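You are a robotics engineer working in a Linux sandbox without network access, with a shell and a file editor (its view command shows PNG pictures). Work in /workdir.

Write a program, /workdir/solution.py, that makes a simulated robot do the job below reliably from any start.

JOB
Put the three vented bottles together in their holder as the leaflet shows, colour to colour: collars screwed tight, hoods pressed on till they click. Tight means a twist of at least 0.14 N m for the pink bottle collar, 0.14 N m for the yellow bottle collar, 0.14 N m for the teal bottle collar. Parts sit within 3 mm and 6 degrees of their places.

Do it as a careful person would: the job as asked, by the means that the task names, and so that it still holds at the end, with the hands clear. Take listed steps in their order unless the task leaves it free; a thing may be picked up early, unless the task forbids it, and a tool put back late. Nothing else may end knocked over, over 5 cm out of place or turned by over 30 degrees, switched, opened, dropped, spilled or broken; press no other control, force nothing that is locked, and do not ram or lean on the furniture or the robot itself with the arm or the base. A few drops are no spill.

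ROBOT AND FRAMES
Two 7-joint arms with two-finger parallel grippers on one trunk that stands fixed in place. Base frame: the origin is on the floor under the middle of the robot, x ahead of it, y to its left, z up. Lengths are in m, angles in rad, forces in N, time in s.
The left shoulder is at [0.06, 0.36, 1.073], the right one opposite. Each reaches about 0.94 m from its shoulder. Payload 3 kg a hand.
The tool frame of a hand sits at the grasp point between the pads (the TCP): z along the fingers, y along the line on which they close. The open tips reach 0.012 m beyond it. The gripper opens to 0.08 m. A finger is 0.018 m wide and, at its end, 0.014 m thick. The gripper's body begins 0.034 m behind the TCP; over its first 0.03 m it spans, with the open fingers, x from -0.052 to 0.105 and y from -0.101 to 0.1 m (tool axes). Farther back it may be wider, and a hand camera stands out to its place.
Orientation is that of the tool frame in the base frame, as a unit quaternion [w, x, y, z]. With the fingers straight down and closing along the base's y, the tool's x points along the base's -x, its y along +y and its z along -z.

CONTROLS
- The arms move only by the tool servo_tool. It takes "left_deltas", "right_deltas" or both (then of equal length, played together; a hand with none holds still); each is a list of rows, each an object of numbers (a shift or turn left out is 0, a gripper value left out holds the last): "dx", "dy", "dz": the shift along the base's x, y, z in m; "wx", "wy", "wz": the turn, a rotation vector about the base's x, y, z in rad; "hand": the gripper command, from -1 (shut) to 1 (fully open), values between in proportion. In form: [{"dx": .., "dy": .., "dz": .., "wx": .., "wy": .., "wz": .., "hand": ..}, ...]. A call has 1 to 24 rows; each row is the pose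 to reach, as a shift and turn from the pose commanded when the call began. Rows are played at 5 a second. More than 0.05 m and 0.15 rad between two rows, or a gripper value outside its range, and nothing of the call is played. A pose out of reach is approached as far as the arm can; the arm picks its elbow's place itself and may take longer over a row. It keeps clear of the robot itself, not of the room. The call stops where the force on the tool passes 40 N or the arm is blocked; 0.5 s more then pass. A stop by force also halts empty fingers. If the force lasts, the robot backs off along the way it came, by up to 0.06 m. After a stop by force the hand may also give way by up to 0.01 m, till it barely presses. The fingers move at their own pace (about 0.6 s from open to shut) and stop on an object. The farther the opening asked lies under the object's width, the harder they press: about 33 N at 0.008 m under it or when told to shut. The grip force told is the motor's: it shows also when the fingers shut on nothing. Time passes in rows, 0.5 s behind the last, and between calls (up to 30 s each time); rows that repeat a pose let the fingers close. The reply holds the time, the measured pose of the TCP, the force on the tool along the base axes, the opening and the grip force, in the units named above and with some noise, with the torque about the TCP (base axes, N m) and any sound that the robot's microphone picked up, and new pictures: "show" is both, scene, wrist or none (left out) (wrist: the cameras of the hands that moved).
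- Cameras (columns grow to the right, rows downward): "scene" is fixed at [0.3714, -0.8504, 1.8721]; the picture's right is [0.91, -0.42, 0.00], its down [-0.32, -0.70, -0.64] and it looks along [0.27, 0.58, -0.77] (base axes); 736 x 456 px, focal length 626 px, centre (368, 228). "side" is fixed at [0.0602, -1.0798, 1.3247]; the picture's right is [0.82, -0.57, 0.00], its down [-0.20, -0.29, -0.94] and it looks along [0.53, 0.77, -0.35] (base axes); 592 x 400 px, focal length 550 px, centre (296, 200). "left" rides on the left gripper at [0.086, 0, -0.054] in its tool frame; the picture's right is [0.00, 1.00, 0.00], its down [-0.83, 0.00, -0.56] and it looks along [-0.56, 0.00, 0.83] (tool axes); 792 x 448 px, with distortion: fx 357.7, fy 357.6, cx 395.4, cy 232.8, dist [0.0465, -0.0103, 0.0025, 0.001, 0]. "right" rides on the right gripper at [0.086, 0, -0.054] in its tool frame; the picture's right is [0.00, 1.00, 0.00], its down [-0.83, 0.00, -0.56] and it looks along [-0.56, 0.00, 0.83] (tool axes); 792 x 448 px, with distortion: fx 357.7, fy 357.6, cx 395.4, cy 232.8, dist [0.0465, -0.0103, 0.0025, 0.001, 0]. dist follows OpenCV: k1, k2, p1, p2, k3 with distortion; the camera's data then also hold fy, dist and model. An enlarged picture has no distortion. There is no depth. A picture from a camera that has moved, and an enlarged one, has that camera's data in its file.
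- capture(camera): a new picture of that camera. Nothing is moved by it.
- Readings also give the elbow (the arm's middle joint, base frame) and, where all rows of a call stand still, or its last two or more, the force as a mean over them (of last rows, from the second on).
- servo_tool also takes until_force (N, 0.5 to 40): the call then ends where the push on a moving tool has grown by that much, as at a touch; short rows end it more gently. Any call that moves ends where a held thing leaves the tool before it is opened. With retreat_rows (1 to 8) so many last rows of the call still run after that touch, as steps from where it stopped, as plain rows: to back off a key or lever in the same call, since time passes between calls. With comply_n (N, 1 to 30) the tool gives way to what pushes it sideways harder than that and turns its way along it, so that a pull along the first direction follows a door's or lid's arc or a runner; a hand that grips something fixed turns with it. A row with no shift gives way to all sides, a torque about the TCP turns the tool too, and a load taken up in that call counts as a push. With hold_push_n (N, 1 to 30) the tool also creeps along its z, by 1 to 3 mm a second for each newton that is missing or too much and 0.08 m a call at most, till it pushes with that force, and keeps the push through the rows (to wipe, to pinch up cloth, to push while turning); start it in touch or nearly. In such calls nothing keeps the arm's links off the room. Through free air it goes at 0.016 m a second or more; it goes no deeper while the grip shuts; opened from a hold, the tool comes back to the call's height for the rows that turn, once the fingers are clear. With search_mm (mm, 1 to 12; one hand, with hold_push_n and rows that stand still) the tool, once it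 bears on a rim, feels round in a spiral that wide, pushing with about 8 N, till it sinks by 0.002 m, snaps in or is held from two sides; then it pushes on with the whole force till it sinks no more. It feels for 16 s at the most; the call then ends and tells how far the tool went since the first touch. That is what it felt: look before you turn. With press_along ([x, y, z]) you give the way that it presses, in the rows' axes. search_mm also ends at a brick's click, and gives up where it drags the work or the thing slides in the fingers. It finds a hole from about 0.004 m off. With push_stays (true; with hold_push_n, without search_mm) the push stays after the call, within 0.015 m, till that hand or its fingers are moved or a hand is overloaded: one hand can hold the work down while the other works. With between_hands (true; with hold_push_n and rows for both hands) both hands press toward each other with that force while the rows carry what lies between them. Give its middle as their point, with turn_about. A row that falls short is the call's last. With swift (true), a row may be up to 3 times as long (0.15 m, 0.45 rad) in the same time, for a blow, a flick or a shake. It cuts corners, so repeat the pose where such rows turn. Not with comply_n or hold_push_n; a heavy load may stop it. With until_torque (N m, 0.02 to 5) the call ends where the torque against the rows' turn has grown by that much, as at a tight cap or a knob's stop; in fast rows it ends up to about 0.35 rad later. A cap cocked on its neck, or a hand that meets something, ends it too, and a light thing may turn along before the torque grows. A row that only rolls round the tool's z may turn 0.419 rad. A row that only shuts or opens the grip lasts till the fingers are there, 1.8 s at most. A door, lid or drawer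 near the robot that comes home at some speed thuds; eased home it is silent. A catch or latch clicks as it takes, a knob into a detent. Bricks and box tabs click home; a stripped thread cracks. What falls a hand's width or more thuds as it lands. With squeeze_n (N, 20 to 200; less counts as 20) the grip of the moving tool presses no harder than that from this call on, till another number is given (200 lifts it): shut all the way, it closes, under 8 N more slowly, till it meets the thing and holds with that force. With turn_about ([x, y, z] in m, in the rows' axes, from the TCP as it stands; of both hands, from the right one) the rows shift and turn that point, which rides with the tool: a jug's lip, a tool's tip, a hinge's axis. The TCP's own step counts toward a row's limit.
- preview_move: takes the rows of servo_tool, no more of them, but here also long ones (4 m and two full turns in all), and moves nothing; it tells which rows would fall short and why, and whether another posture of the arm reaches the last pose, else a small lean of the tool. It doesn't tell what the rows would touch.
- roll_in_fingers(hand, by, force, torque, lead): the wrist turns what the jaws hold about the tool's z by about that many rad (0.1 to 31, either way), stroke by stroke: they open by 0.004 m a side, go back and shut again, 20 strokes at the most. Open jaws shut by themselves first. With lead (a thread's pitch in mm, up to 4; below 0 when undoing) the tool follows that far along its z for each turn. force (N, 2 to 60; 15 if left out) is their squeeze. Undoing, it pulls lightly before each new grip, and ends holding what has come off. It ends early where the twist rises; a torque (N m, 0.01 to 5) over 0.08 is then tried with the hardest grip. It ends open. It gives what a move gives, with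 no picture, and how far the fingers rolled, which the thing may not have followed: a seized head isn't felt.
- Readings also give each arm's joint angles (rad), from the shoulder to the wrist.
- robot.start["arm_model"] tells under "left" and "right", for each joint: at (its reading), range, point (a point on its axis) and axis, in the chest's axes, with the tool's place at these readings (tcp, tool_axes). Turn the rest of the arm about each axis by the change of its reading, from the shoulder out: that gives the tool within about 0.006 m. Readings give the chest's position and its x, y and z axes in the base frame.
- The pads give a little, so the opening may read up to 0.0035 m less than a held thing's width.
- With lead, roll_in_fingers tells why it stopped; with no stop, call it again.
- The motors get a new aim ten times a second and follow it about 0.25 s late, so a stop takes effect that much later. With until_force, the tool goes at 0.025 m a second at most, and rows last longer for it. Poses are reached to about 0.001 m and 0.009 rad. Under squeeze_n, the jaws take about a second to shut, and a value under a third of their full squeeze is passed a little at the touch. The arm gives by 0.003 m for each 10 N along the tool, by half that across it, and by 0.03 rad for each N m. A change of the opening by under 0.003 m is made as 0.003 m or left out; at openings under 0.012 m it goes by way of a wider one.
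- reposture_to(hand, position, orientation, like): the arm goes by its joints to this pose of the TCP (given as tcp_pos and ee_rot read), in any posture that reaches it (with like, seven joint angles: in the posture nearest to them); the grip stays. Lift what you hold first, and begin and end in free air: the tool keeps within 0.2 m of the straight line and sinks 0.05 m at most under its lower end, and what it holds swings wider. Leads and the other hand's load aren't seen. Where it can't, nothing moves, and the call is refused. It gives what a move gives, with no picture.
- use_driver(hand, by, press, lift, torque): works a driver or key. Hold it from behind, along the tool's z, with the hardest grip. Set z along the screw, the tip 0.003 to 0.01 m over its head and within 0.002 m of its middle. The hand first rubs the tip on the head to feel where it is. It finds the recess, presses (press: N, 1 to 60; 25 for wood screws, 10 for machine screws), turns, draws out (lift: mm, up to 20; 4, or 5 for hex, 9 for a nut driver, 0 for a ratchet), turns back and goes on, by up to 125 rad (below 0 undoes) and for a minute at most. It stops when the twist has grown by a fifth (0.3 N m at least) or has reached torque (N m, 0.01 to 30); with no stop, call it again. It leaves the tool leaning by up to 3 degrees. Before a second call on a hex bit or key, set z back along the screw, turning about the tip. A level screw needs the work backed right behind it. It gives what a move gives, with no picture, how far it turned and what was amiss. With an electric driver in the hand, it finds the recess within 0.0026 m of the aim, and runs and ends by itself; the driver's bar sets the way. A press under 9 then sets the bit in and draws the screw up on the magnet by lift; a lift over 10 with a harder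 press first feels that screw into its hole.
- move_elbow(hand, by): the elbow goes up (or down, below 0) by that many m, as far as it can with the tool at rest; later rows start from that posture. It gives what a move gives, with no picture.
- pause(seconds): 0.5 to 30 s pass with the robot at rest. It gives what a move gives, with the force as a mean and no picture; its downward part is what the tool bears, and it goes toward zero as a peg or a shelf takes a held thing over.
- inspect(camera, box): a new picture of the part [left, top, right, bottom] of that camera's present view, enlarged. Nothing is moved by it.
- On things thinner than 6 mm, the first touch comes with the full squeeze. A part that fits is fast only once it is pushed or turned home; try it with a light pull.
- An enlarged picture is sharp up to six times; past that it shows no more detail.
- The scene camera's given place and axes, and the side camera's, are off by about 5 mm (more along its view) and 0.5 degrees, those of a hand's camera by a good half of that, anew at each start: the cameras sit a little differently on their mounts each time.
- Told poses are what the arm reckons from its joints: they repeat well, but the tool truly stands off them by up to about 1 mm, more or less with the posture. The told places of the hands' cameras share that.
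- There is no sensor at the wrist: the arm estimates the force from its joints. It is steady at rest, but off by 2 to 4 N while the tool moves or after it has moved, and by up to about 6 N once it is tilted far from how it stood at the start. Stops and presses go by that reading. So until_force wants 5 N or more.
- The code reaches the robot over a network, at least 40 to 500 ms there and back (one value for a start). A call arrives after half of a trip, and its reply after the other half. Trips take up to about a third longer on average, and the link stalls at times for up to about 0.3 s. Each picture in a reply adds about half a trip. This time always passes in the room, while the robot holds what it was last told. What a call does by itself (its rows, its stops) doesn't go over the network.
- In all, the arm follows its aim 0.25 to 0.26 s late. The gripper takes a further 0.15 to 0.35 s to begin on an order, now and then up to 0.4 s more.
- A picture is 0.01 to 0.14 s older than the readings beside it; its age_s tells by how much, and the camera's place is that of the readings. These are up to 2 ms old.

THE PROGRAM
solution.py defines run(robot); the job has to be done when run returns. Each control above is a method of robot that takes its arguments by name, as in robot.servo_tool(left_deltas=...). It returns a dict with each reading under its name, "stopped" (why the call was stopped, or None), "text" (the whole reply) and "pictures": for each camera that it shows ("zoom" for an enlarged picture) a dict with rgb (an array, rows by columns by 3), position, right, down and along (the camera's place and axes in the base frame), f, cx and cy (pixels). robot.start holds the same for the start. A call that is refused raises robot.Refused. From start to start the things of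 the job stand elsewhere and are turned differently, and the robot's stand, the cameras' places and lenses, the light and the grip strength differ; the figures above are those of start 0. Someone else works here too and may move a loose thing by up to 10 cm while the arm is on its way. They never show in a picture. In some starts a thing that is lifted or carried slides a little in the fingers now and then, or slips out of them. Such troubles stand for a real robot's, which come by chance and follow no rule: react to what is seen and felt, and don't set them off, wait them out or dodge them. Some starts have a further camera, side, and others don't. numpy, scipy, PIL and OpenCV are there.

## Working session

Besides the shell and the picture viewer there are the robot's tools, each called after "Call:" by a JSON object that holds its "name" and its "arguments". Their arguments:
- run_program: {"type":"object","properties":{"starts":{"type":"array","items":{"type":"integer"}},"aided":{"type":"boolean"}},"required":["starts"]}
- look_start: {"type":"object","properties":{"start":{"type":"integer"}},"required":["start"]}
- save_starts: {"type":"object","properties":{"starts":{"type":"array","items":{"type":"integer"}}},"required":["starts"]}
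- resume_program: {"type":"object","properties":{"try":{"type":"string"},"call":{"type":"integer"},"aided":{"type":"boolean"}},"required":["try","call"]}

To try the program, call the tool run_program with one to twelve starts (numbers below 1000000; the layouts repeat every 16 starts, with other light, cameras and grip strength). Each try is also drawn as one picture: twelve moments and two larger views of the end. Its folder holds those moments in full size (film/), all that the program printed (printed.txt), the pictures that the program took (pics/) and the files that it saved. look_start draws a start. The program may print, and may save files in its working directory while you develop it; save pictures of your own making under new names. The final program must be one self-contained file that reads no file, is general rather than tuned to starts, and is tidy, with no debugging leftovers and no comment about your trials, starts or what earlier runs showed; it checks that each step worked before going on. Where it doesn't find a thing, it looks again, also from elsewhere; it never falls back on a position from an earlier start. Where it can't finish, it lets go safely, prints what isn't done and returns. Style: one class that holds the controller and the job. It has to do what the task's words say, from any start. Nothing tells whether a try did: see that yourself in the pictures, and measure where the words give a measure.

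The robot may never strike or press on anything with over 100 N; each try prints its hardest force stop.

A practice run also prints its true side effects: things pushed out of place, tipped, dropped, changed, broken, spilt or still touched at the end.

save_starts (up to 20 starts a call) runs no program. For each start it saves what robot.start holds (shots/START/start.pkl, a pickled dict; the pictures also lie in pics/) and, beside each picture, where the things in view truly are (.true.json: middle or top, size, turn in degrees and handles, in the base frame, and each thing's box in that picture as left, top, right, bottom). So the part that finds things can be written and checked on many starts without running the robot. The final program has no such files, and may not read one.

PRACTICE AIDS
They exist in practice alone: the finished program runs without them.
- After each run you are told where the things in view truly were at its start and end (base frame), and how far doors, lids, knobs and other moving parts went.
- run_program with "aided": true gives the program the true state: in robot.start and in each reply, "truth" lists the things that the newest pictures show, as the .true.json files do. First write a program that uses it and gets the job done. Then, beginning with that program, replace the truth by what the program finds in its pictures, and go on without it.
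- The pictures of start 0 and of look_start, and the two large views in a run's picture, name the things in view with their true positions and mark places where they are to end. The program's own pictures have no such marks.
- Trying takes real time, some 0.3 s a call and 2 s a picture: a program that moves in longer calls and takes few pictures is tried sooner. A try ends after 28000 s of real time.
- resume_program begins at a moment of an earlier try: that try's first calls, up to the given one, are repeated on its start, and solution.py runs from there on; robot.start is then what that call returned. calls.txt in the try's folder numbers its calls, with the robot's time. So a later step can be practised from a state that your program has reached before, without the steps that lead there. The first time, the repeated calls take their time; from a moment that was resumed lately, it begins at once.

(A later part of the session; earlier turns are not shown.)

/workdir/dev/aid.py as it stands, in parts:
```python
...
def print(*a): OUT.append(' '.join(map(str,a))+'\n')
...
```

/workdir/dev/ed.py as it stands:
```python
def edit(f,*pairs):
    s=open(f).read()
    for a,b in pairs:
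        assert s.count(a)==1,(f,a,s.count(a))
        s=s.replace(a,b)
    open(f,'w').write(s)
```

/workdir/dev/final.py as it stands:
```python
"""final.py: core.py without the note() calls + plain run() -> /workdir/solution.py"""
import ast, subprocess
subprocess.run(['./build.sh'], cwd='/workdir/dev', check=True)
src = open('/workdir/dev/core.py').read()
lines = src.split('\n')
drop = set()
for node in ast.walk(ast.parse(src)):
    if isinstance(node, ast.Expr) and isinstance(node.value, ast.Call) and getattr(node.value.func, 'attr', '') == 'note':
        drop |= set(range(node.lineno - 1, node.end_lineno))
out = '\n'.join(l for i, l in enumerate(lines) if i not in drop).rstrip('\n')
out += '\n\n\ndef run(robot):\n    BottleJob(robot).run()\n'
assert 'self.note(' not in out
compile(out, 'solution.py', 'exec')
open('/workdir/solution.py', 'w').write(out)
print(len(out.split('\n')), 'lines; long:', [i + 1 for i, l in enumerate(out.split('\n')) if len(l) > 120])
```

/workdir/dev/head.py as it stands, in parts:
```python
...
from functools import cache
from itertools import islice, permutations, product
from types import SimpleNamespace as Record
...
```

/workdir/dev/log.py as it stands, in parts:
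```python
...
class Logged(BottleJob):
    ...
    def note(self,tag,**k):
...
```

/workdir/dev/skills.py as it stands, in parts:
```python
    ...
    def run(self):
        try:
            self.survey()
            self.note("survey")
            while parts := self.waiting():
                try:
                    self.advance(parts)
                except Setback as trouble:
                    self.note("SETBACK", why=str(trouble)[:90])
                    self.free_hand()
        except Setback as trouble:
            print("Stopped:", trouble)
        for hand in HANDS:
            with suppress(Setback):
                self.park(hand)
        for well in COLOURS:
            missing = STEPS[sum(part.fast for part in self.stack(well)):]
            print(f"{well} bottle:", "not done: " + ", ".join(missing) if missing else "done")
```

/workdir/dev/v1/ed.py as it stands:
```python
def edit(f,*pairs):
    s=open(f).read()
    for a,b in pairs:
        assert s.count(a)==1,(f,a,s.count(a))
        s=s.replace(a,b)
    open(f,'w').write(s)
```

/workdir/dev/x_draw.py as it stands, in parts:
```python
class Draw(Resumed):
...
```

```bash
cd /workdir/dev; python3 - <<'E'
from ed import edit
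edit('skills.py',('''                    self.note("SETBACK", why=str(trouble)[:90])
''','''                    self.note("SETBACK", why=str(trouble)[:90])
                    print(f"Setback with a {parts[0].kind}: {str(trouble).split(';')[0]}")
'''))
E
python3 final.py; cat > lint.py <<'E'
import ast,re
s=open('/workdir/solution.py').read(); t=ast.parse(s)
for n in t.body:
    if isinstance(n,(ast.Import,ast.ImportFrom)):
        for a in n.names:
            nm=a.asname or a.name
            if len(re.findall(r'\b'+nm+r'\b',s))<2: print('unused import',nm)
for f in ast.walk(t):
    if isinstance(f,ast.FunctionDef):
        st={x.id for x in ast.walk(f) if isinstance(x,ast.Name) and isinstance(x.ctx,ast.Store)}|{a.arg for a in f.args.args}|{h.name for h in ast.walk(f) if isinstance(h,ast.ExceptHandler) and h.name}
        ld={x.id for x in ast.walk(f) if isinstance(x,ast.Name) and isinstance(x.ctx,ast.Load)}
        if st-ld-{'_','self'}: print(f.name,'unused',st-ld-{'_','self'})
at={}
for x in ast.walk(t):
    if isinstance(x,ast.Attribute): at.setdefault(x.attr,set()).add(type(x.ctx).__name__)
    if isinstance(x,ast.Call) and getattr(x.func,'id','')=='Record':
        for k in x.keywords: at.setdefault(k.arg,set()).add('Store')
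print('stored, never read:',[a for a,c in at.items() if c=={'Store'}])
E
python3 lint.py
```

```text
1638 lines; long: []
unused import islice
stored, never read: [None]
```

```bash
cd /workdir/dev; sed -i 's/from itertools import islice, permutations, product/from itertools import permutations, product/' head.py; python3 final.py; python3 lint.py; md5sum ../solution.py; cp ../solution.py /workdir/dev/old/final_A.py
```

```text
1638 lines; long: []
stored, never read: [None]
885229cc4d70806b0dcc83e422d2e4dc  ../solution.py
```

Call:
{"name": "run_program", "arguments": {"starts": [103,104,105,106,107,108,109,110,111,112]}}

```text
start 103: the program ran to its end; ended at 709 s after 472 calls; force stops 0; side effects: none; picture: runs/050_start103/film.png
truly, at the start (base frame, m): bamboo bottle holder middle [0.641, 0.043, 0.758], turned -90.0 degrees; pink vented bottle middle [0.61, 0.283, 0.787], turned -90.0 degrees; blue vent tube middle [0.525, -0.183, 0.78], turned -90.0 degrees; latex teat middle [0.525, -0.258, 0.761], turned -90.0 degrees; yellow vented bottle middle [0.695, 0.283, 0.787], turned -90.0 degrees; blue vent tube middle [0.61, -0.183, 0.78], turned -90.0 degrees; latex teat middle [0.61, -0.258, 0.761], turned -90.0 degrees; teal vented bottle middle [0.525, 0.282, 0.787], turned -90.0 degrees; blue vent tube middle [0.695, -0.183, 0.78], turned -90.0 degrees; latex teat middle [0.695, -0.258, 0.761], turned -90.0 degrees; pink bottle collar middle [0.695, -0.336, 0.755], turned -135.0 degrees; pink bottle hood middle [0.695, 0.376, 0.762], turned -135.0 degrees; yellow bottle collar middle [0.525, -0.336, 0.755], turned -135.0 degrees; yellow bottle hood middle [0.61, 0.376, 0.762], turned -135.0 degrees; teal bottle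 collar middle [0.61, -0.336, 0.755], turned -135.0 degrees; teal bottle hood middle [0.525, 0.375, 0.762], turned -135.0 degrees
truly, at the end (base frame, m): bamboo bottle holder middle [0.641, 0.042, 0.758], turned -90.0 degrees; pink vented bottle middle [0.652, 0.132, 0.791], turned -91.0 degrees; blue vent tube middle [0.653, -0.048, 0.816], turned -126.0 degrees; yellow vented bottle middle [0.653, 0.042, 0.791], turned -99.0 degrees; blue vent tube middle [0.653, 0.042, 0.816], turned -104.0 degrees; latex teat middle [0.653, 0.043, 0.853], turned -103.0 degrees; teal vented bottle middle [0.653, -0.048, 0.791], turned -133.0 degrees; blue vent tube middle [0.652, 0.132, 0.816], turned -90.0 degrees; latex teat middle [0.652, 0.132, 0.853], turned -80.0 degrees; pink bottle collar middle [0.652, 0.132, 0.836], turned 97.0 degrees; pink bottle hood middle [0.652, 0.132, 0.859], turned -175.0 degrees; yellow bottle collar middle [0.653, 0.042, 0.836], turned -89.0 degrees; yellow bottle hood middle [0.653, 0.042, 0.859], turned -90.0 degrees; teal bottle collar middle [0.653, -0.048, 0.836], turned 68.0 degrees; teal bottle hood middle [0.653, -0.048, 0.859], turned -91.0 degrees; grey bottle tray middle [0.61, 0.328, 0.747], turned -90.0 degrees
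Setback with a collar: it is not where it was
pink bottle: done
yellow bottle: done
teal bottle: done

start 104: the program ran to its end; ended at 745 s after 514 calls; force stops 0; side effects: none; picture: runs/050_start104/film.png
truly, at the start (base frame, m): bamboo bottle holder middle [0.747, 0.144, 0.758], turned -88.0 degrees; pink vented bottle middle [0.716, 0.389, 0.787], turned -90.0 degrees; blue vent tube middle [0.631, -0.077, 0.78], turned -90.0 degrees; latex teat middle [0.631, -0.152, 0.761], turned -90.0 degrees; yellow vented bottle middle [0.801, 0.389, 0.787], turned -90.0 degrees; blue vent tube middle [0.716, -0.077, 0.78], turned -90.0 degrees; latex teat middle [0.716, -0.152, 0.761], turned -90.0 degrees; teal vented bottle middle [0.631, 0.389, 0.787], turned -90.0 degrees; blue vent tube middle [0.801, -0.077, 0.78], turned -90.0 degrees; latex teat middle [0.801, -0.152, 0.761], turned -90.0 degrees; pink bottle collar middle [0.801, -0.23, 0.755], turned -135.0 degrees; pink bottle hood middle [0.801, 0.482, 0.762], turned -135.0 degrees; yellow bottle collar middle [0.631, -0.23, 0.755], turned -135.0 degrees; yellow bottle hood middle [0.716, 0.482, 0.762], turned -135.0 degrees; teal bottle collar middle [0.716, -0.23, 0.755], turned -135.0 degrees; teal bottle hood middle [0.631, 0.482, 0.762], turned -135.0 degrees
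truly, at the end (base frame, m): bamboo bottle holder middle [0.747, 0.144, 0.758], turned -88.0 degrees; pink vented bottle middle [0.756, 0.234, 0.791], turned -105.0 degrees; blue vent tube middle [0.759, 0.145, 0.816], turned -123.0 degrees; latex teat middle [0.757, 0.235, 0.853], turned -97.0 degrees; yellow vented bottle middle [0.759, 0.145, 0.791], turned -124.0 degrees; blue vent tube middle [0.757, 0.234, 0.816], turned -104.0 degrees; latex teat middle [0.759, 0.145, 0.853], turned -133.0 degrees; teal vented bottle middle [0.762, 0.054, 0.791], turned 79.0 degrees; blue vent tube middle [0.762, 0.054, 0.816], turned 82.0 degrees; latex teat middle [0.762, 0.054, 0.853], turned 76.0 degrees; pink bottle collar middle [0.756, 0.234, 0.836], turned 93.0 degrees; pink bottle hood middle [0.756, 0.234, 0.859], turned -91.0 degrees; yellow bottle collar middle [0.759, 0.145, 0.836], turned 73.0 degrees; yellow bottle hood middle [0.759, 0.145, 0.859], turned -180.0 degrees; teal bottle collar middle [0.762, 0.054, 0.836], turned 156.0 degrees; teal bottle hood middle [0.762, 0.054, 0.859], turned -91.0 degrees
pink bottle: done
yellow bottle: done
teal bottle: done

start 105: the program ran to its end; ended at 737 s after 476 calls; force stops 0; side effects: none; picture: runs/050_start105/film.png
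truly, at the start (base frame, m): bamboo bottle holder middle [0.641, 0.042, 0.758], turned -90.0 degrees; pink vented bottle middle [0.61, 0.282, 0.787], turned -90.0 degrees; blue vent tube middle [0.525, -0.183, 0.78], turned -90.0 degrees; latex teat middle [0.525, -0.258, 0.761], turned -90.0 degrees; yellow vented bottle middle [0.695, 0.282, 0.787], turned -90.0 degrees; blue vent tube middle [0.61, -0.183, 0.78], turned -90.0 degrees; latex teat middle [0.61, -0.258, 0.761], turned -90.0 degrees; teal vented bottle middle [0.525, 0.282, 0.787], turned -90.0 degrees; blue vent tube middle [0.695, -0.183, 0.78], turned -90.0 degrees; latex teat middle [0.695, -0.258, 0.761], turned -90.0 degrees; pink bottle collar middle [0.695, -0.336, 0.755], turned -135.0 degrees; pink bottle hood middle [0.695, 0.375, 0.762], turned -135.0 degrees; yellow bottle collar middle [0.525, -0.336, 0.755], turned -135.0 degrees; yellow bottle hood middle [0.61, 0.375, 0.762], turned -135.0 degrees; teal bottle collar middle [0.61, -0.336, 0.755], turned -135.0 degrees; teal bottle hood middle [0.525, 0.375, 0.762], turned -135.0 degrees
truly, at the end (base frame, m): bamboo bottle holder middle [0.641, 0.042, 0.758], turned -90.0 degrees; pink vented bottle middle [0.653, 0.132, 0.791], turned -156.0 degrees; blue vent tube middle [0.652, -0.048, 0.816], turned -113.0 degrees; latex teat middle [0.653, -0.047, 0.853], turned -111.0 degrees; yellow vented bottle middle [0.653, 0.043, 0.791], turned -103.0 degrees; blue vent tube middle [0.653, 0.133, 0.816], turned -163.0 degrees; latex teat middle [0.653, 0.133, 0.853], turned -161.0 degrees; teal vented bottle middle [0.652, -0.048, 0.791], turned -115.0 degrees; blue vent tube middle [0.653, 0.043, 0.816], turned -102.0 degrees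; latex teat middle [0.653, 0.043, 0.853], turned -89.0 degrees; pink bottle collar middle [0.653, 0.132, 0.836], turned -119.0 degrees; pink bottle hood middle [0.653, 0.132, 0.859], turned -176.0 degrees; yellow bottle collar middle [0.653, 0.043, 0.836], turned 89.0 degrees; yellow bottle hood middle [0.653, 0.043, 0.859], turned -91.0 degrees; teal bottle collar middle [0.652, -0.048, 0.836], turned -39.0 degrees; teal bottle hood middle [0.652, -0.048, 0.859], turned -91.0 degrees
pink bottle: done
yellow bottle: done
teal bottle: done

start 106: the program ran to its end; ended at 715 s after 501 calls; force stops 0; side effects: none; picture: runs/050_start106/film.png
truly, at the start (base frame, m): bamboo bottle holder middle [0.782, -0.028, 0.758], turned -90.0 degrees; pink vented bottle middle [0.755, 0.209, 0.787], turned -93.0 degrees; blue vent tube middle [0.667, -0.254, 0.78], turned -90.0 degrees; latex teat middle [0.667, -0.329, 0.761], turned -90.0 degrees; yellow vented bottle middle [0.84, 0.205, 0.787], turned -93.0 degrees; blue vent tube middle [0.752, -0.254, 0.78], turned -90.0 degrees; latex teat middle [0.752, -0.329, 0.761], turned -90.0 degrees; teal vented bottle middle [0.67, 0.214, 0.787], turned -93.0 degrees; blue vent tube middle [0.837, -0.254, 0.78], turned -90.0 degrees; latex teat middle [0.837, -0.329, 0.761], turned -90.0 degrees; pink bottle collar middle [0.837, -0.407, 0.755], turned -135.0 degrees; pink bottle hood middle [0.844, 0.298, 0.762], turned -138.0 degrees; yellow bottle collar middle [0.667, -0.407, 0.755], turned -135.0 degrees; yellow bottle hood middle [0.76, 0.302, 0.762], turned -138.0 degrees; teal bottle collar middle [0.752, -0.407, 0.755], turned -135.0 degrees; teal bottle hood middle [0.675,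 0.307, 0.762], turned -138.0 degrees
truly, at the end (base frame, m): bamboo bottle holder middle [0.783, -0.028, 0.758], turned -90.0 degrees; pink vented bottle middle [0.794, 0.062, 0.791], turned -111.0 degrees; blue vent tube middle [0.794, -0.118, 0.816], turned -119.0 degrees; latex teat middle [0.794, -0.118, 0.853], turned -109.0 degrees; yellow vented bottle middle [0.794, -0.029, 0.791], turned -126.0 degrees; blue vent tube middle [0.794, 0.061, 0.816], turned -89.0 degrees; latex teat middle [0.794, 0.062, 0.853], turned -103.0 degrees; teal vented bottle middle [0.794, -0.118, 0.791], turned -162.0 degrees; blue vent tube middle [0.794, -0.028, 0.816], turned -99.0 degrees; latex teat middle [0.795, -0.028, 0.853], turned -111.0 degrees; pink bottle collar middle [0.794, 0.062, 0.836], turned 60.0 degrees; pink bottle hood middle [0.794, 0.062, 0.859], turned -92.0 degrees; yellow bottle collar middle [0.794, -0.029, 0.836], turned 94.0 degrees; yellow bottle hood middle [0.794, -0.029, 0.859], turned 155.0 degrees; teal bottle collar middle [0.794, -0.118, 0.836], turned -46.0 degrees; teal bottle hood middle [0.794, -0.118, 0.859], turned -178.0 degrees
pink bottle: done
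yellow bottle: done
teal bottle: done

start 107: the program ran to its end; ended at 694 s after 466 calls; force stops 0; side effects: none; picture: runs/050_start107/film.png
truly, at the start (base frame, m): bamboo bottle holder middle [0.641, 0.113, 0.758], turned -90.0 degrees; pink vented bottle middle [0.61, 0.353, 0.787], turned -90.0 degrees; blue vent tube middle [0.525, -0.112, 0.78], turned -90.0 degrees; latex teat middle [0.525, -0.187, 0.761], turned -90.0 degrees; yellow vented bottle middle [0.695, 0.353, 0.787], turned -90.0 degrees; blue vent tube middle [0.61, -0.112, 0.78], turned -90.0 degrees; latex teat middle [0.61, -0.187, 0.761], turned -90.0 degrees; teal vented bottle middle [0.525, 0.353, 0.787], turned -90.0 degrees; blue vent tube middle [0.695, -0.112, 0.78], turned -90.0 degrees; latex teat middle [0.695, -0.187, 0.761], turned -90.0 degrees; pink bottle collar middle [0.695, -0.265, 0.755], turned -135.0 degrees; pink bottle hood middle [0.695, 0.446, 0.762], turned -135.0 degrees; yellow bottle collar middle [0.525, -0.265, 0.755], turned -135.0 degrees; yellow bottle hood middle [0.61, 0.446, 0.762], turned -135.0 degrees; teal bottle collar middle [0.61, -0.265, 0.755], turned -135.0 degrees; teal bottle hood middle [0.525, 0.446, 0.762], turned -135.0 degrees
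truly, at the end (base frame, m): bamboo bottle holder middle [0.642, 0.112, 0.758], turned -90.0 degrees; pink vented bottle middle [0.653, 0.202, 0.791], turned -106.0 degrees; blue vent tube middle [0.653, 0.202, 0.816], turned -108.0 degrees; yellow vented bottle middle [0.654, 0.113, 0.791], turned -104.0 degrees; blue vent tube middle [0.654, 0.112, 0.816], turned -102.0 degrees; latex teat middle [0.654, 0.022, 0.853], turned 137.0 degrees; teal vented bottle middle [0.654, 0.022, 0.791], turned 150.0 degrees; blue vent tube middle [0.654, 0.022, 0.816], turned 146.0 degrees; latex teat middle [0.654, 0.112, 0.853], turned -108.0 degrees; pink bottle collar middle [0.653, 0.202, 0.836], turned -64.0 degrees; pink bottle hood middle [0.653, 0.202, 0.859], turned -176.0 degrees; yellow bottle collar middle [0.654, 0.112, 0.836], turned -29.0 degrees; yellow bottle hood middle [0.654, 0.112, 0.859], turned -92.0 degrees; teal bottle collar middle [0.654, 0.022, 0.836], turned -17.0 degrees; teal bottle hood middle [0.654, 0.022, 0.859], turned 179.0 degrees; grey bottle tray middle [0.61, 0.398, 0.747], turned -90.0 degrees
pink bottle: done
yellow bottle: done
teal bottle: done

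start 108: the program ran to its end; ended at 688 s after 470 calls; force stops 0; side effects: none; picture: runs/050_start108/film.png
truly, at the start (base frame, m): bamboo bottle holder middle [0.711, 0.042, 0.758], turned -90.0 degrees; pink vented bottle middle [0.681, 0.282, 0.787], turned -90.0 degrees; blue vent tube middle [0.596, -0.183, 0.78], turned -90.0 degrees; latex teat middle [0.596, -0.258, 0.761], turned -90.0 degrees; yellow vented bottle middle [0.766, 0.282, 0.787], turned -90.0 degrees; blue vent tube middle [0.681, -0.183, 0.78], turned -90.0 degrees; latex teat middle [0.681, -0.258, 0.761], turned -90.0 degrees; teal vented bottle middle [0.596, 0.282, 0.787], turned -90.0 degrees; blue vent tube middle [0.766, -0.183, 0.78], turned -90.0 degrees; latex teat middle [0.766, -0.258, 0.761], turned -90.0 degrees; pink bottle collar middle [0.766, -0.336, 0.755], turned -135.0 degrees; pink bottle hood middle [0.766, 0.375, 0.762], turned -135.0 degrees; yellow bottle collar middle [0.596, -0.336, 0.755], turned -135.0 degrees; yellow bottle hood middle [0.681, 0.375, 0.762], turned -135.0 degrees; teal bottle collar middle [0.681, -0.336, 0.755], turned -135.0 degrees; teal bottle hood middle [0.596, 0.375, 0.762], turned -135.0 degrees
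truly, at the end (base frame, m): bamboo bottle holder middle [0.712, 0.042, 0.758], turned -90.0 degrees; pink vented bottle middle [0.724, 0.132, 0.791], turned -104.0 degrees; blue vent tube middle [0.724, 0.132, 0.816], turned -106.0 degrees; latex teat middle [0.724, -0.048, 0.853], turned -138.0 degrees; yellow vented bottle middle [0.724, 0.042, 0.791], turned -107.0 degrees; blue vent tube middle [0.723, -0.048, 0.816], turned -141.0 degrees; latex teat middle [0.724, 0.043, 0.853], turned -96.0 degrees; teal vented bottle middle [0.723, -0.048, 0.791], turned -139.0 degrees; blue vent tube middle [0.724, 0.042, 0.816], turned -107.0 degrees; latex teat middle [0.724, 0.132, 0.853], turned -102.0 degrees; pink bottle collar middle [0.724, 0.132, 0.836], turned -89.0 degrees; pink bottle hood middle [0.724, 0.132, 0.859], turned -180.0 degrees; yellow bottle collar middle [0.724, 0.042, 0.836], turned 88.0 degrees; yellow bottle hood middle [0.724, 0.042, 0.859], turned -93.0 degrees; teal bottle collar middle [0.723, -0.048, 0.836], turned -67.0 degrees; teal bottle hood middle [0.723, -0.048, 0.859], turned -144.0 degrees
Setback with a hood: it is not where it was
pink bottle: done
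yellow bottle: done
teal bottle: done

start 109: the program ran to its end; ended at 767 s after 490 calls; force stops 0; side effects: none; picture: runs/050_start109/film.png
truly, at the start (base frame, m): bamboo bottle holder middle [0.747, 0.078, 0.758], turned -90.0 degrees; pink vented bottle middle [0.716, 0.318, 0.787], turned -90.0 degrees; blue vent tube middle [0.631, -0.148, 0.78], turned -90.0 degrees; latex teat middle [0.631, -0.223, 0.761], turned -90.0 degrees; yellow vented bottle middle [0.801, 0.318, 0.787], turned -90.0 degrees; blue vent tube middle [0.716, -0.148, 0.78], turned -90.0 degrees; latex teat middle [0.716, -0.223, 0.761], turned -90.0 degrees; teal vented bottle middle [0.631, 0.318, 0.787], turned -90.0 degrees; blue vent tube middle [0.801, -0.148, 0.78], turned -90.0 degrees; latex teat middle [0.801, -0.223, 0.761], turned -90.0 degrees; pink bottle collar middle [0.801, -0.301, 0.755], turned -135.0 degrees; pink bottle hood middle [0.801, 0.411, 0.762], turned -135.0 degrees; yellow bottle collar middle [0.631, -0.301, 0.755], turned -135.0 degrees; yellow bottle hood middle [0.716, 0.411, 0.762], turned -135.0 degrees; teal bottle collar middle [0.716, -0.301, 0.755], turned -135.0 degrees; teal bottle hood middle [0.631, 0.411, 0.762], turned -135.0 degrees
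truly, at the end (base frame, m): bamboo bottle holder middle [0.748, 0.078, 0.758], turned -90.0 degrees; pink vented bottle middle [0.759, 0.168, 0.791], turned -99.0 degrees; blue vent tube middle [0.759, 0.167, 0.816], turned -96.0 degrees; latex teat middle [0.759, 0.167, 0.853], turned -55.0 degrees; yellow vented bottle middle [0.76, 0.078, 0.791], turned -103.0 degrees; blue vent tube middle [0.759, -0.013, 0.816], turned 146.0 degrees; latex teat middle [0.759, -0.014, 0.853], turned 146.0 degrees; teal vented bottle middle [0.759, -0.013, 0.791], turned 150.0 degrees; blue vent tube middle [0.759, 0.078, 0.816], turned -72.0 degrees; latex teat middle [0.759, 0.078, 0.853], turned -78.0 degrees; pink bottle collar middle [0.759, 0.168, 0.836], turned 98.0 degrees; pink bottle hood middle [0.759, 0.168, 0.859], turned -91.0 degrees; yellow bottle collar middle [0.76, 0.078, 0.836], turned 95.0 degrees; yellow bottle hood middle [0.76, 0.078, 0.859], turned -179.0 degrees; teal bottle collar middle [0.759, -0.013, 0.836], turned -139.0 degrees; teal bottle hood middle [0.759, -0.013, 0.859], turned -179.0 degrees
pink bottle: done
yellow bottle: done
teal bottle: done

start 110: the program ran to its end; ended at 771 s after 466 calls; force stops 0; side effects: none; picture: runs/050_start110/film.png
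truly, at the start (base frame, m): bamboo bottle holder middle [0.747, 0.007, 0.758], turned -90.0 degrees; pink vented bottle middle [0.716, 0.247, 0.787], turned -90.0 degrees; blue vent tube middle [0.631, -0.218, 0.78], turned -90.0 degrees; latex teat middle [0.631, -0.293, 0.761], turned -90.0 degrees; yellow vented bottle middle [0.801, 0.247, 0.787], turned -90.0 degrees; blue vent tube middle [0.716, -0.218, 0.78], turned -90.0 degrees; latex teat middle [0.716, -0.293, 0.761], turned -90.0 degrees; teal vented bottle middle [0.631, 0.247, 0.787], turned -90.0 degrees; blue vent tube middle [0.801, -0.218, 0.78], turned -90.0 degrees; latex teat middle [0.801, -0.293, 0.761], turned -90.0 degrees; pink bottle collar middle [0.801, -0.371, 0.755], turned -135.0 degrees; pink bottle hood middle [0.801, 0.34, 0.762], turned -135.0 degrees; yellow bottle collar middle [0.631, -0.371, 0.755], turned -135.0 degrees; yellow bottle hood middle [0.716, 0.34, 0.762], turned -135.0 degrees; teal bottle collar middle [0.716, -0.371, 0.755], turned -135.0 degrees; teal bottle hood middle [0.631, 0.34, 0.762], turned -135.0 degrees
truly, at the end (base frame, m): bamboo bottle holder middle [0.747, 0.007, 0.758], turned -90.0 degrees; pink vented bottle middle [0.759, 0.097, 0.791], turned 172.0 degrees; blue vent tube middle [0.758, 0.097, 0.816], turned -152.0 degrees; latex teat middle [0.759, 0.097, 0.853], turned -166.0 degrees; yellow vented bottle middle [0.759, 0.007, 0.791], turned -101.0 degrees; blue vent tube middle [0.759, -0.083, 0.816], turned -96.0 degrees; latex teat middle [0.759, -0.082, 0.853], turned -95.0 degrees; teal vented bottle middle [0.759, -0.083, 0.791], turned -108.0 degrees; blue vent tube middle [0.759, 0.007, 0.816], turned -102.0 degrees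; latex teat middle [0.759, 0.007, 0.853], turned -115.0 degrees; pink bottle collar middle [0.759, 0.097, 0.836], turned -139.0 degrees; pink bottle hood middle [0.759, 0.097, 0.859], turned -91.0 degrees; yellow bottle collar middle [0.759, 0.007, 0.836], turned -14.0 degrees; yellow bottle hood middle [0.759, 0.007, 0.859], turned -92.0 degrees; teal bottle collar middle [0.759, -0.083, 0.836], turned 109.0 degrees; teal bottle hood middle [0.759, -0.083, 0.859], turned -102.0 degrees
pink bottle: done
yellow bottle: done
teal bottle: done

start 111: the program ran to its end; ended at 838 s after 530 calls; force stops 0; side effects: none; picture: runs/050_start111/film.png
truly, at the start (base frame, m): bamboo bottle holder middle [0.641, 0.043, 0.758], turned -90.0 degrees; pink vented bottle middle [0.61, 0.283, 0.787], turned -90.0 degrees; blue vent tube middle [0.525, -0.183, 0.78], turned -90.0 degrees; latex teat middle [0.525, -0.258, 0.761], turned -90.0 degrees; yellow vented bottle middle [0.695, 0.283, 0.787], turned -90.0 degrees; blue vent tube middle [0.61, -0.183, 0.78], turned -90.0 degrees; latex teat middle [0.61, -0.258, 0.761], turned -90.0 degrees; teal vented bottle middle [0.525, 0.282, 0.787], turned -90.0 degrees; blue vent tube middle [0.695, -0.183, 0.78], turned -90.0 degrees; latex teat middle [0.695, -0.258, 0.761], turned -90.0 degrees; pink bottle collar middle [0.695, -0.336, 0.755], turned -135.0 degrees; pink bottle hood middle [0.695, 0.376, 0.762], turned -135.0 degrees; yellow bottle collar middle [0.525, -0.336, 0.755], turned -135.0 degrees; yellow bottle hood middle [0.61, 0.376, 0.762], turned -135.0 degrees; teal bottle collar middle [0.61, -0.336, 0.755], turned -135.0 degrees; teal bottle hood middle [0.525, 0.375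, 0.762], turned -135.0 degrees
truly, at the end (base frame, m): bamboo bottle holder middle [0.642, 0.042, 0.758], turned -90.0 degrees; pink vented bottle middle [0.653, 0.132, 0.791], turned 22.0 degrees; blue vent tube middle [0.653, -0.047, 0.816], turned -105.0 degrees; latex teat middle [0.653, -0.047, 0.853], turned -114.0 degrees; yellow vented bottle middle [0.653, 0.043, 0.791], turned -103.0 degrees; blue vent tube middle [0.653, 0.133, 0.816], turned 19.0 degrees; latex teat middle [0.654, 0.043, 0.853], turned -101.0 degrees; teal vented bottle middle [0.653, -0.048, 0.791], turned -103.0 degrees; blue vent tube middle [0.653, 0.043, 0.816], turned -103.0 degrees; latex teat middle [0.653, 0.132, 0.853], turned 81.0 degrees; pink bottle collar middle [0.653, 0.132, 0.836], turned -170.0 degrees; pink bottle hood middle [0.653, 0.132, 0.859], turned -176.0 degrees; yellow bottle collar middle [0.653, 0.043, 0.836], turned 91.0 degrees; yellow bottle hood middle [0.653, 0.043, 0.859], turned -91.0 degrees; teal bottle collar middle [0.653, -0.048, 0.836], turned -23.0 degrees; teal bottle hood middle [0.653, -0.048, 0.859], turned -91.0 degrees
pink bottle: done
yellow bottle: done
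teal bottle: done

start 112: the program ran to its end; ended at 879 s after 499 calls; force stops 0; side effects: none; picture: runs/050_start112/film.png
truly, at the start (base frame, m): bamboo bottle holder middle [0.782, 0.043, 0.758], turned -90.0 degrees; pink vented bottle middle [0.752, 0.283, 0.787], turned -90.0 degrees; blue vent tube middle [0.677, -0.192, 0.78], turned -87.0 degrees; latex teat middle [0.682, -0.267, 0.761], turned -87.0 degrees; yellow vented bottle middle [0.837, 0.283, 0.787], turned -90.0 degrees; blue vent tube middle [0.762, -0.187, 0.78], turned -87.0 degrees; latex teat middle [0.767, -0.262, 0.761], turned -87.0 degrees; teal vented bottle middle [0.667, 0.283, 0.787], turned -90.0 degrees; blue vent tube middle [0.847, -0.182, 0.78], turned -87.0 degrees; latex teat middle [0.851, -0.257, 0.761], turned -87.0 degrees; pink bottle collar middle [0.856, -0.335, 0.755], turned -132.0 degrees; pink bottle hood middle [0.837, 0.376, 0.762], turned -135.0 degrees; yellow bottle collar middle [0.686, -0.345, 0.755], turned -132.0 degrees; yellow bottle hood middle [0.752, 0.376, 0.762], turned -135.0 degrees; teal bottle collar middle [0.771, -0.34, 0.755], turned -132.0 degrees; teal bottle hood middle [0.667, 0.376, 0.762], turned -135.0 degrees
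truly, at the end (base frame, m): bamboo bottle holder middle [0.783, 0.042, 0.758], turned -90.0 degrees; pink vented bottle middle [0.794, 0.132, 0.791], turned -143.0 degrees; blue vent tube middle [0.794, 0.132, 0.816], turned -110.0 degrees; latex teat middle [0.794, 0.132, 0.853], turned -133.0 degrees; yellow vented bottle middle [0.794, 0.042, 0.791], turned -107.0 degrees; blue vent tube middle [0.794, -0.048, 0.816], turned -91.0 degrees; latex teat middle [0.794, -0.047, 0.853], turned -105.0 degrees; teal vented bottle middle [0.794, -0.047, 0.791], turned -116.0 degrees; blue vent tube middle [0.794, 0.042, 0.816], turned -75.0 degrees; latex teat middle [0.795, 0.042, 0.853], turned -87.0 degrees; pink bottle collar middle [0.794, 0.132, 0.836], turned 50.0 degrees; pink bottle hood middle [0.794, 0.132, 0.859], turned -179.0 degrees; yellow bottle collar middle [0.794, 0.042, 0.836], turned 13.0 degrees; yellow bottle hood middle [0.794, 0.042, 0.859], turned -96.0 degrees; teal bottle collar middle [0.794, -0.047, 0.836], turned 112.0 degrees; teal bottle hood middle [0.794, -0.047, 0.859], turned -114.0 degrees
pink bottle: done
yellow bottle: done
teal bottle: done
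```

```bash
cd /workdir; md5sum solution.py dev/old/final_A.py; wc -l solution.py; ls runs | tail -15; ls runs/050_start103
```

```text
885229cc4d70806b0dcc83e422d2e4dc  solution.py
885229cc4d70806b0dcc83e422d2e4dc  dev/old/final_A.py
1637 solution.py
048_start79
048_start80
048_start81
048_start82
049_start74
050_start103
050_start104
050_start105
050_start106
050_start107
050_start108
050_start109
050_start110
050_start111
050_start112
calls.txt
film
film.png
pics
printed.txt
solution.py
```

View /workdir/runs/050_start103/film.png

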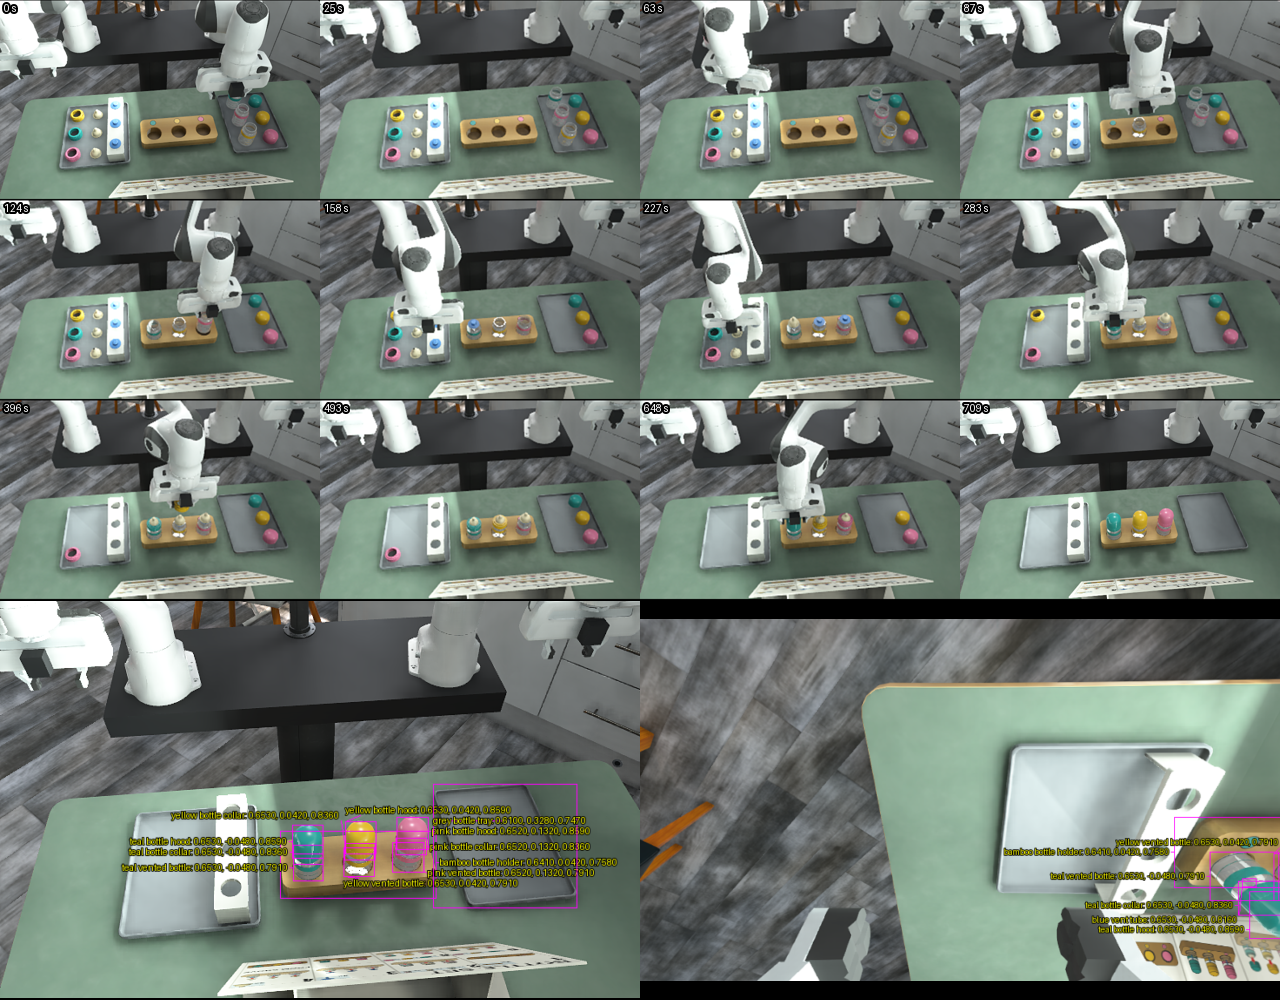

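```bash
cd /workdir; ls runs/050_start103/film; python3 -c "
from PIL import Image
import glob
fs=sorted(glob.glob('runs/050_start103/film/*'))
for f in fs:
    print(f, Image.open(f).size)
"; cat runs/050_start103/printed.txt | tail -20
```

```text
00_0s.png
01_25s.png
02_63s.png
03_87s.png
04_124s.png
05_158s.png
06_227s.png
07_283s.png
08_396s.png
09_493s.png
10_648s.png
11_709s.png
runs/050_start103/film/00_0s.png (640, 400)
runs/050_start103/film/01_25s.png (640, 400)
runs/050_start103/film/02_63s.png (640, 400)
runs/050_start103/film/03_87s.png (640, 400)
runs/050_start103/film/04_124s.png (640, 400)
runs/050_start103/film/05_158s.png (640, 400)
runs/050_start103/film/06_227s.png (640, 400)
runs/050_start103/film/07_283s.png (640, 400)
runs/050_start103/film/08_396s.png (640, 400)
runs/050_start103/film/09_493s.png (640, 400)
runs/050_start103/film/10_648s.png (640, 400)
runs/050_start103/film/11_709s.png (640, 400)
Setback with a collar: it is not where it was
pink bottle: done
yellow bottle: done
teal bottle: done
```

```bash
cd /workdir; python3 -c "
from PIL import Image
import glob
fs=sorted(glob.glob('runs/050_start103/film/*'))
W=Image.new('RGB',(1280,960))
for i,k in enumerate([2,3,5,11]):
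    im=Image.open(fs[k]).convert('RGB').crop((270,190,450,325)).resize((640,480),Image.LANCZOS)
    W.paste(im,((i%2)*640,(i//2)*480))
W.save('dev/chk103.png')
"
```

```text
(no output)
```

View /workdir/dev/chk103.png

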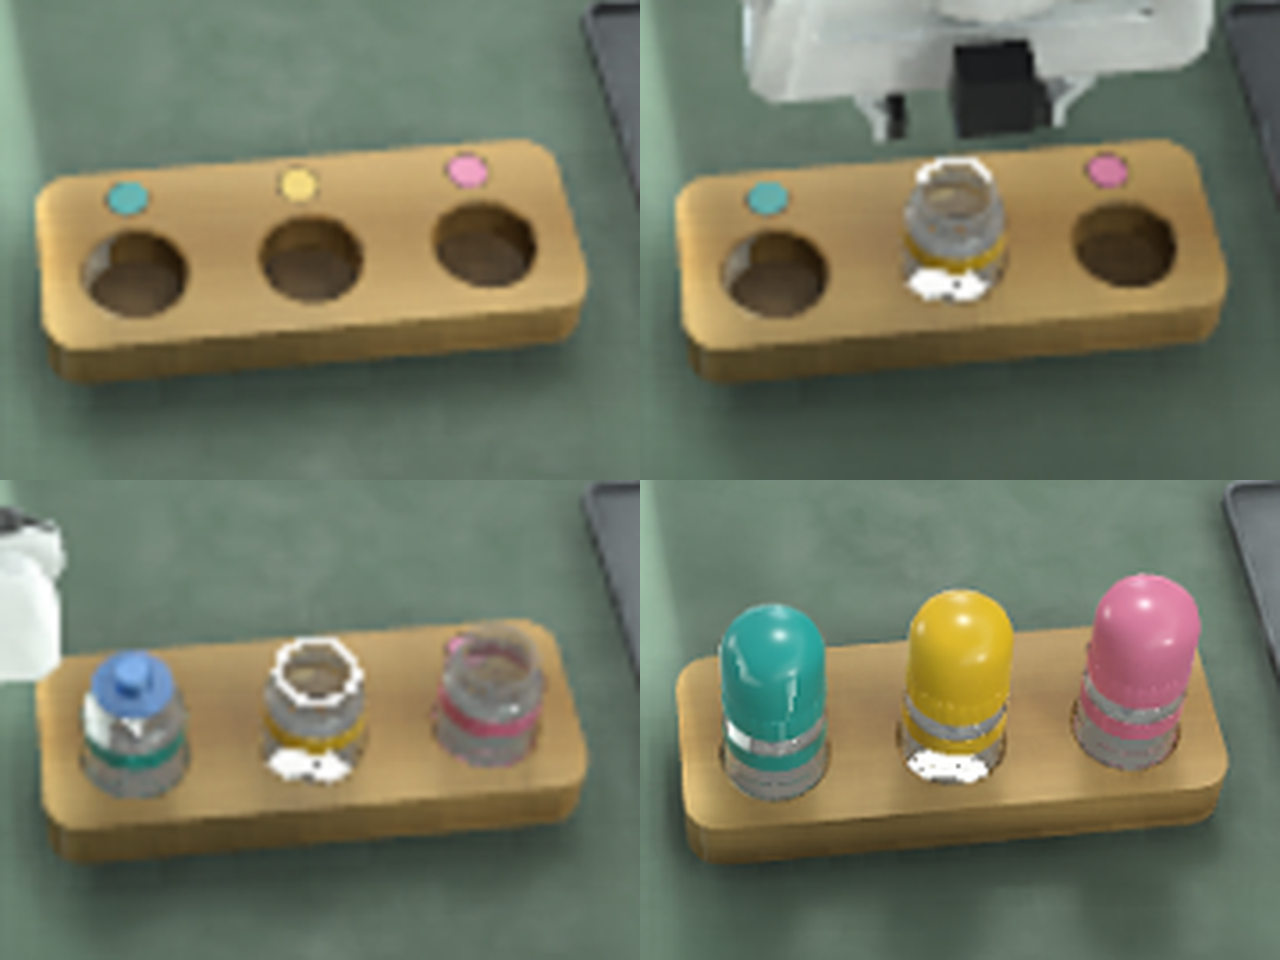

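```bash
cd /workdir; python3 -c "
from PIL import Image, ImageDraw
import glob
W=Image.new('RGB',(1920,1200))
for i,s in enumerate(range(104,113)):
    fs=sorted(glob.glob(f'runs/050_start{s}/film/*'))
    im=Image.open(fs[-1]).convert('RGB')
    ImageDraw.Draw(im).text((5,380),str(s),fill=(255,0,0))
    W.paste(im,((i%3)*640,(i//3)*400))
W.save('dev/chk050.png')
"; for s in $(seq 103 112); do echo == $s; cat runs/050_start$s/printed.txt; done
```

```text
== 103
Setback with a collar: it is not where it was
pink bottle: done
yellow bottle: done
teal bottle: done
== 104
pink bottle: done
yellow bottle: done
teal bottle: done
== 105
pink bottle: done
yellow bottle: done
teal bottle: done
== 106
pink bottle: done
yellow bottle: done
teal bottle: done
== 107
pink bottle: done
yellow bottle: done
teal bottle: done
== 108
Setback with a hood: it is not where it was
pink bottle: done
yellow bottle: done
teal bottle: done
== 109
pink bottle: done
yellow bottle: done
teal bottle: done
== 110
pink bottle: done
yellow bottle: done
teal bottle: done
== 111
pink bottle: done
yellow bottle: done
teal bottle: done
== 112
pink bottle: done
yellow bottle: done
teal bottle: done
```

View /workdir/dev/chk050.png

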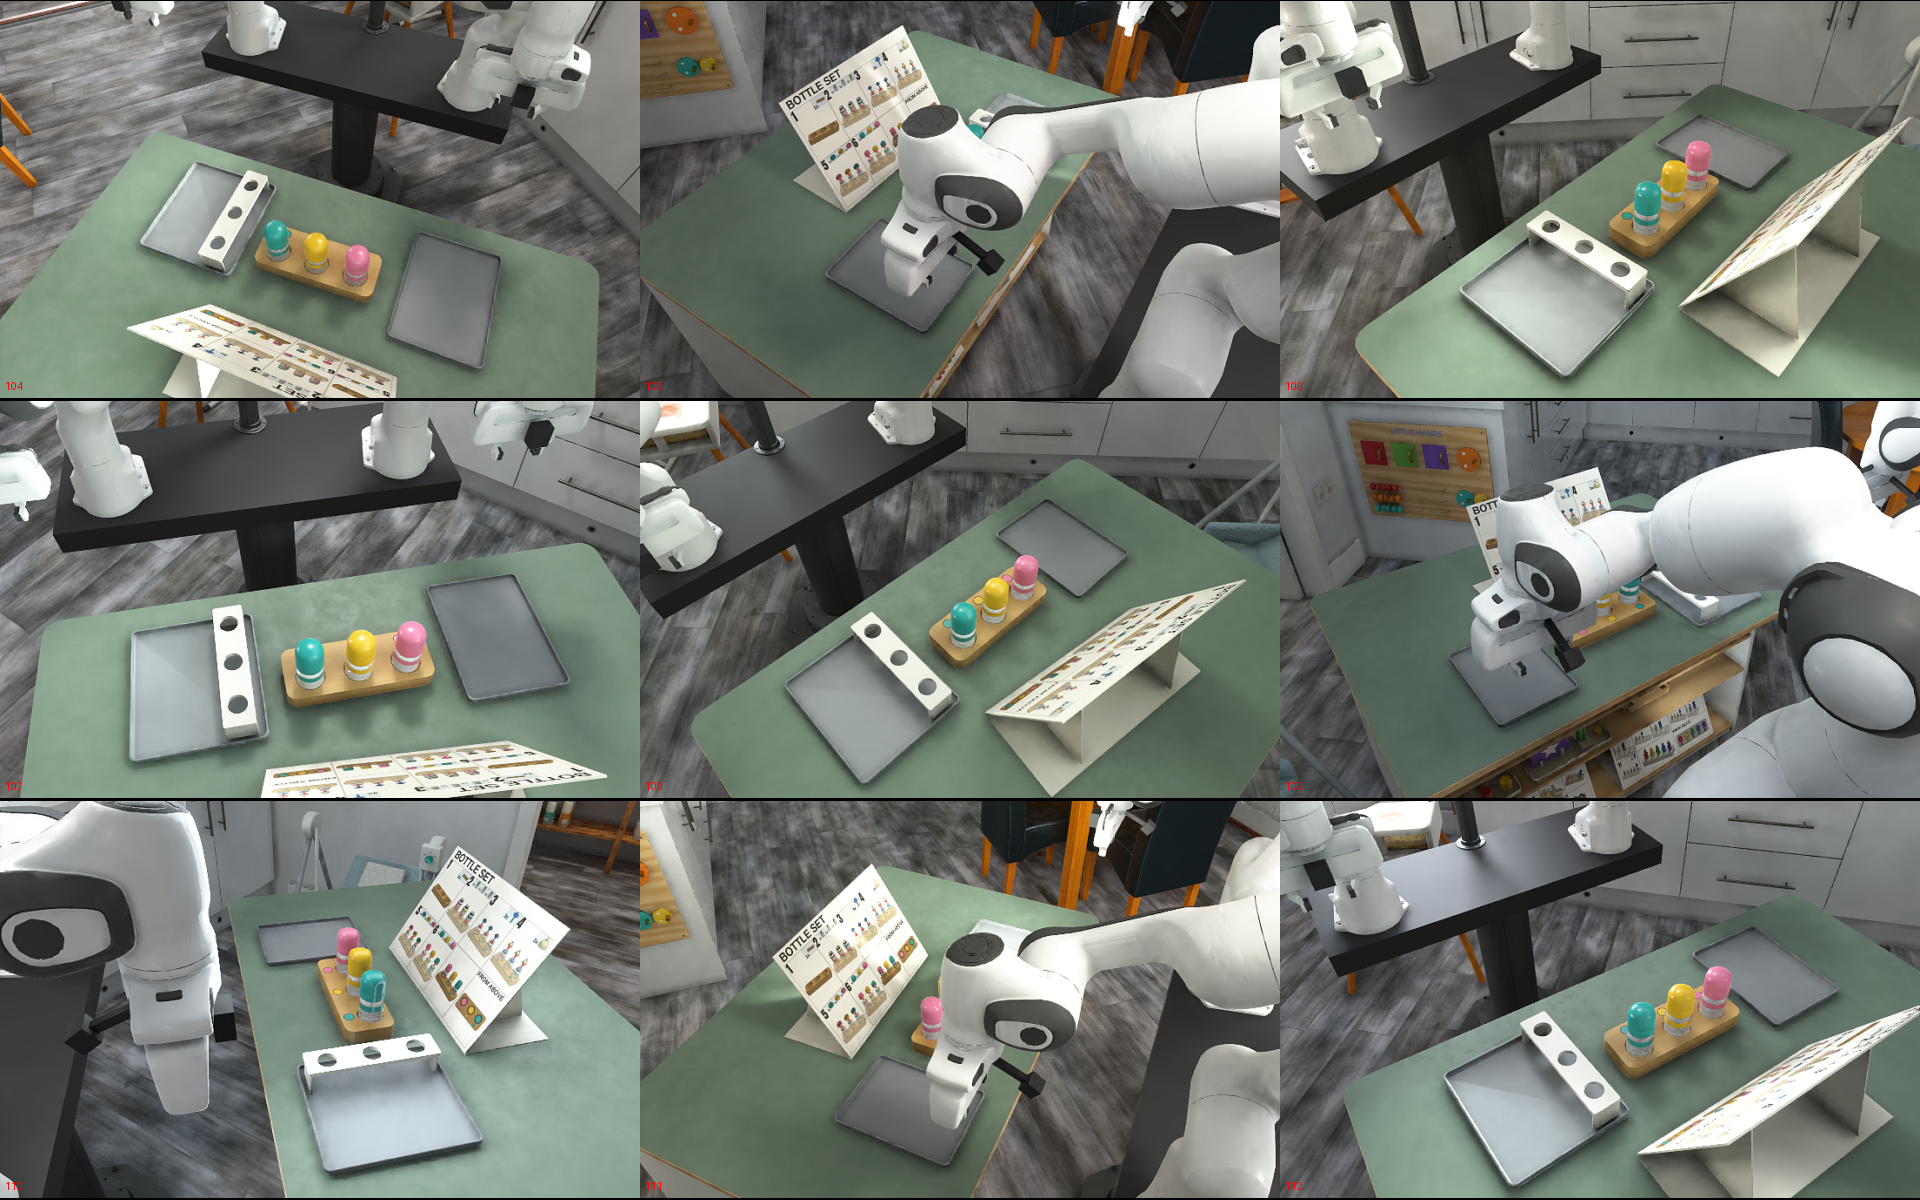

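```bash
cd /workdir; python3 -c "
from PIL import Image, ImageDraw
import glob
W=Image.new('RGB',(1280,1200))
for i,s in enumerate([105,109,111]):
    im=Image.open(f'runs/050_start{s}/film.png').convert('RGB').crop((0,600,1280,1000))
    ImageDraw.Draw(im).text((5,380),str(s),fill=(255,0,0))
    W.paste(im,(0,i*400))
W.save('dev/chk050b.png')
"; ls runs/050_start105/pics | tail -6
```

```text
513_left.json
513_left.png
517_left.json
517_left.png
525_left.json
525_left.png
```

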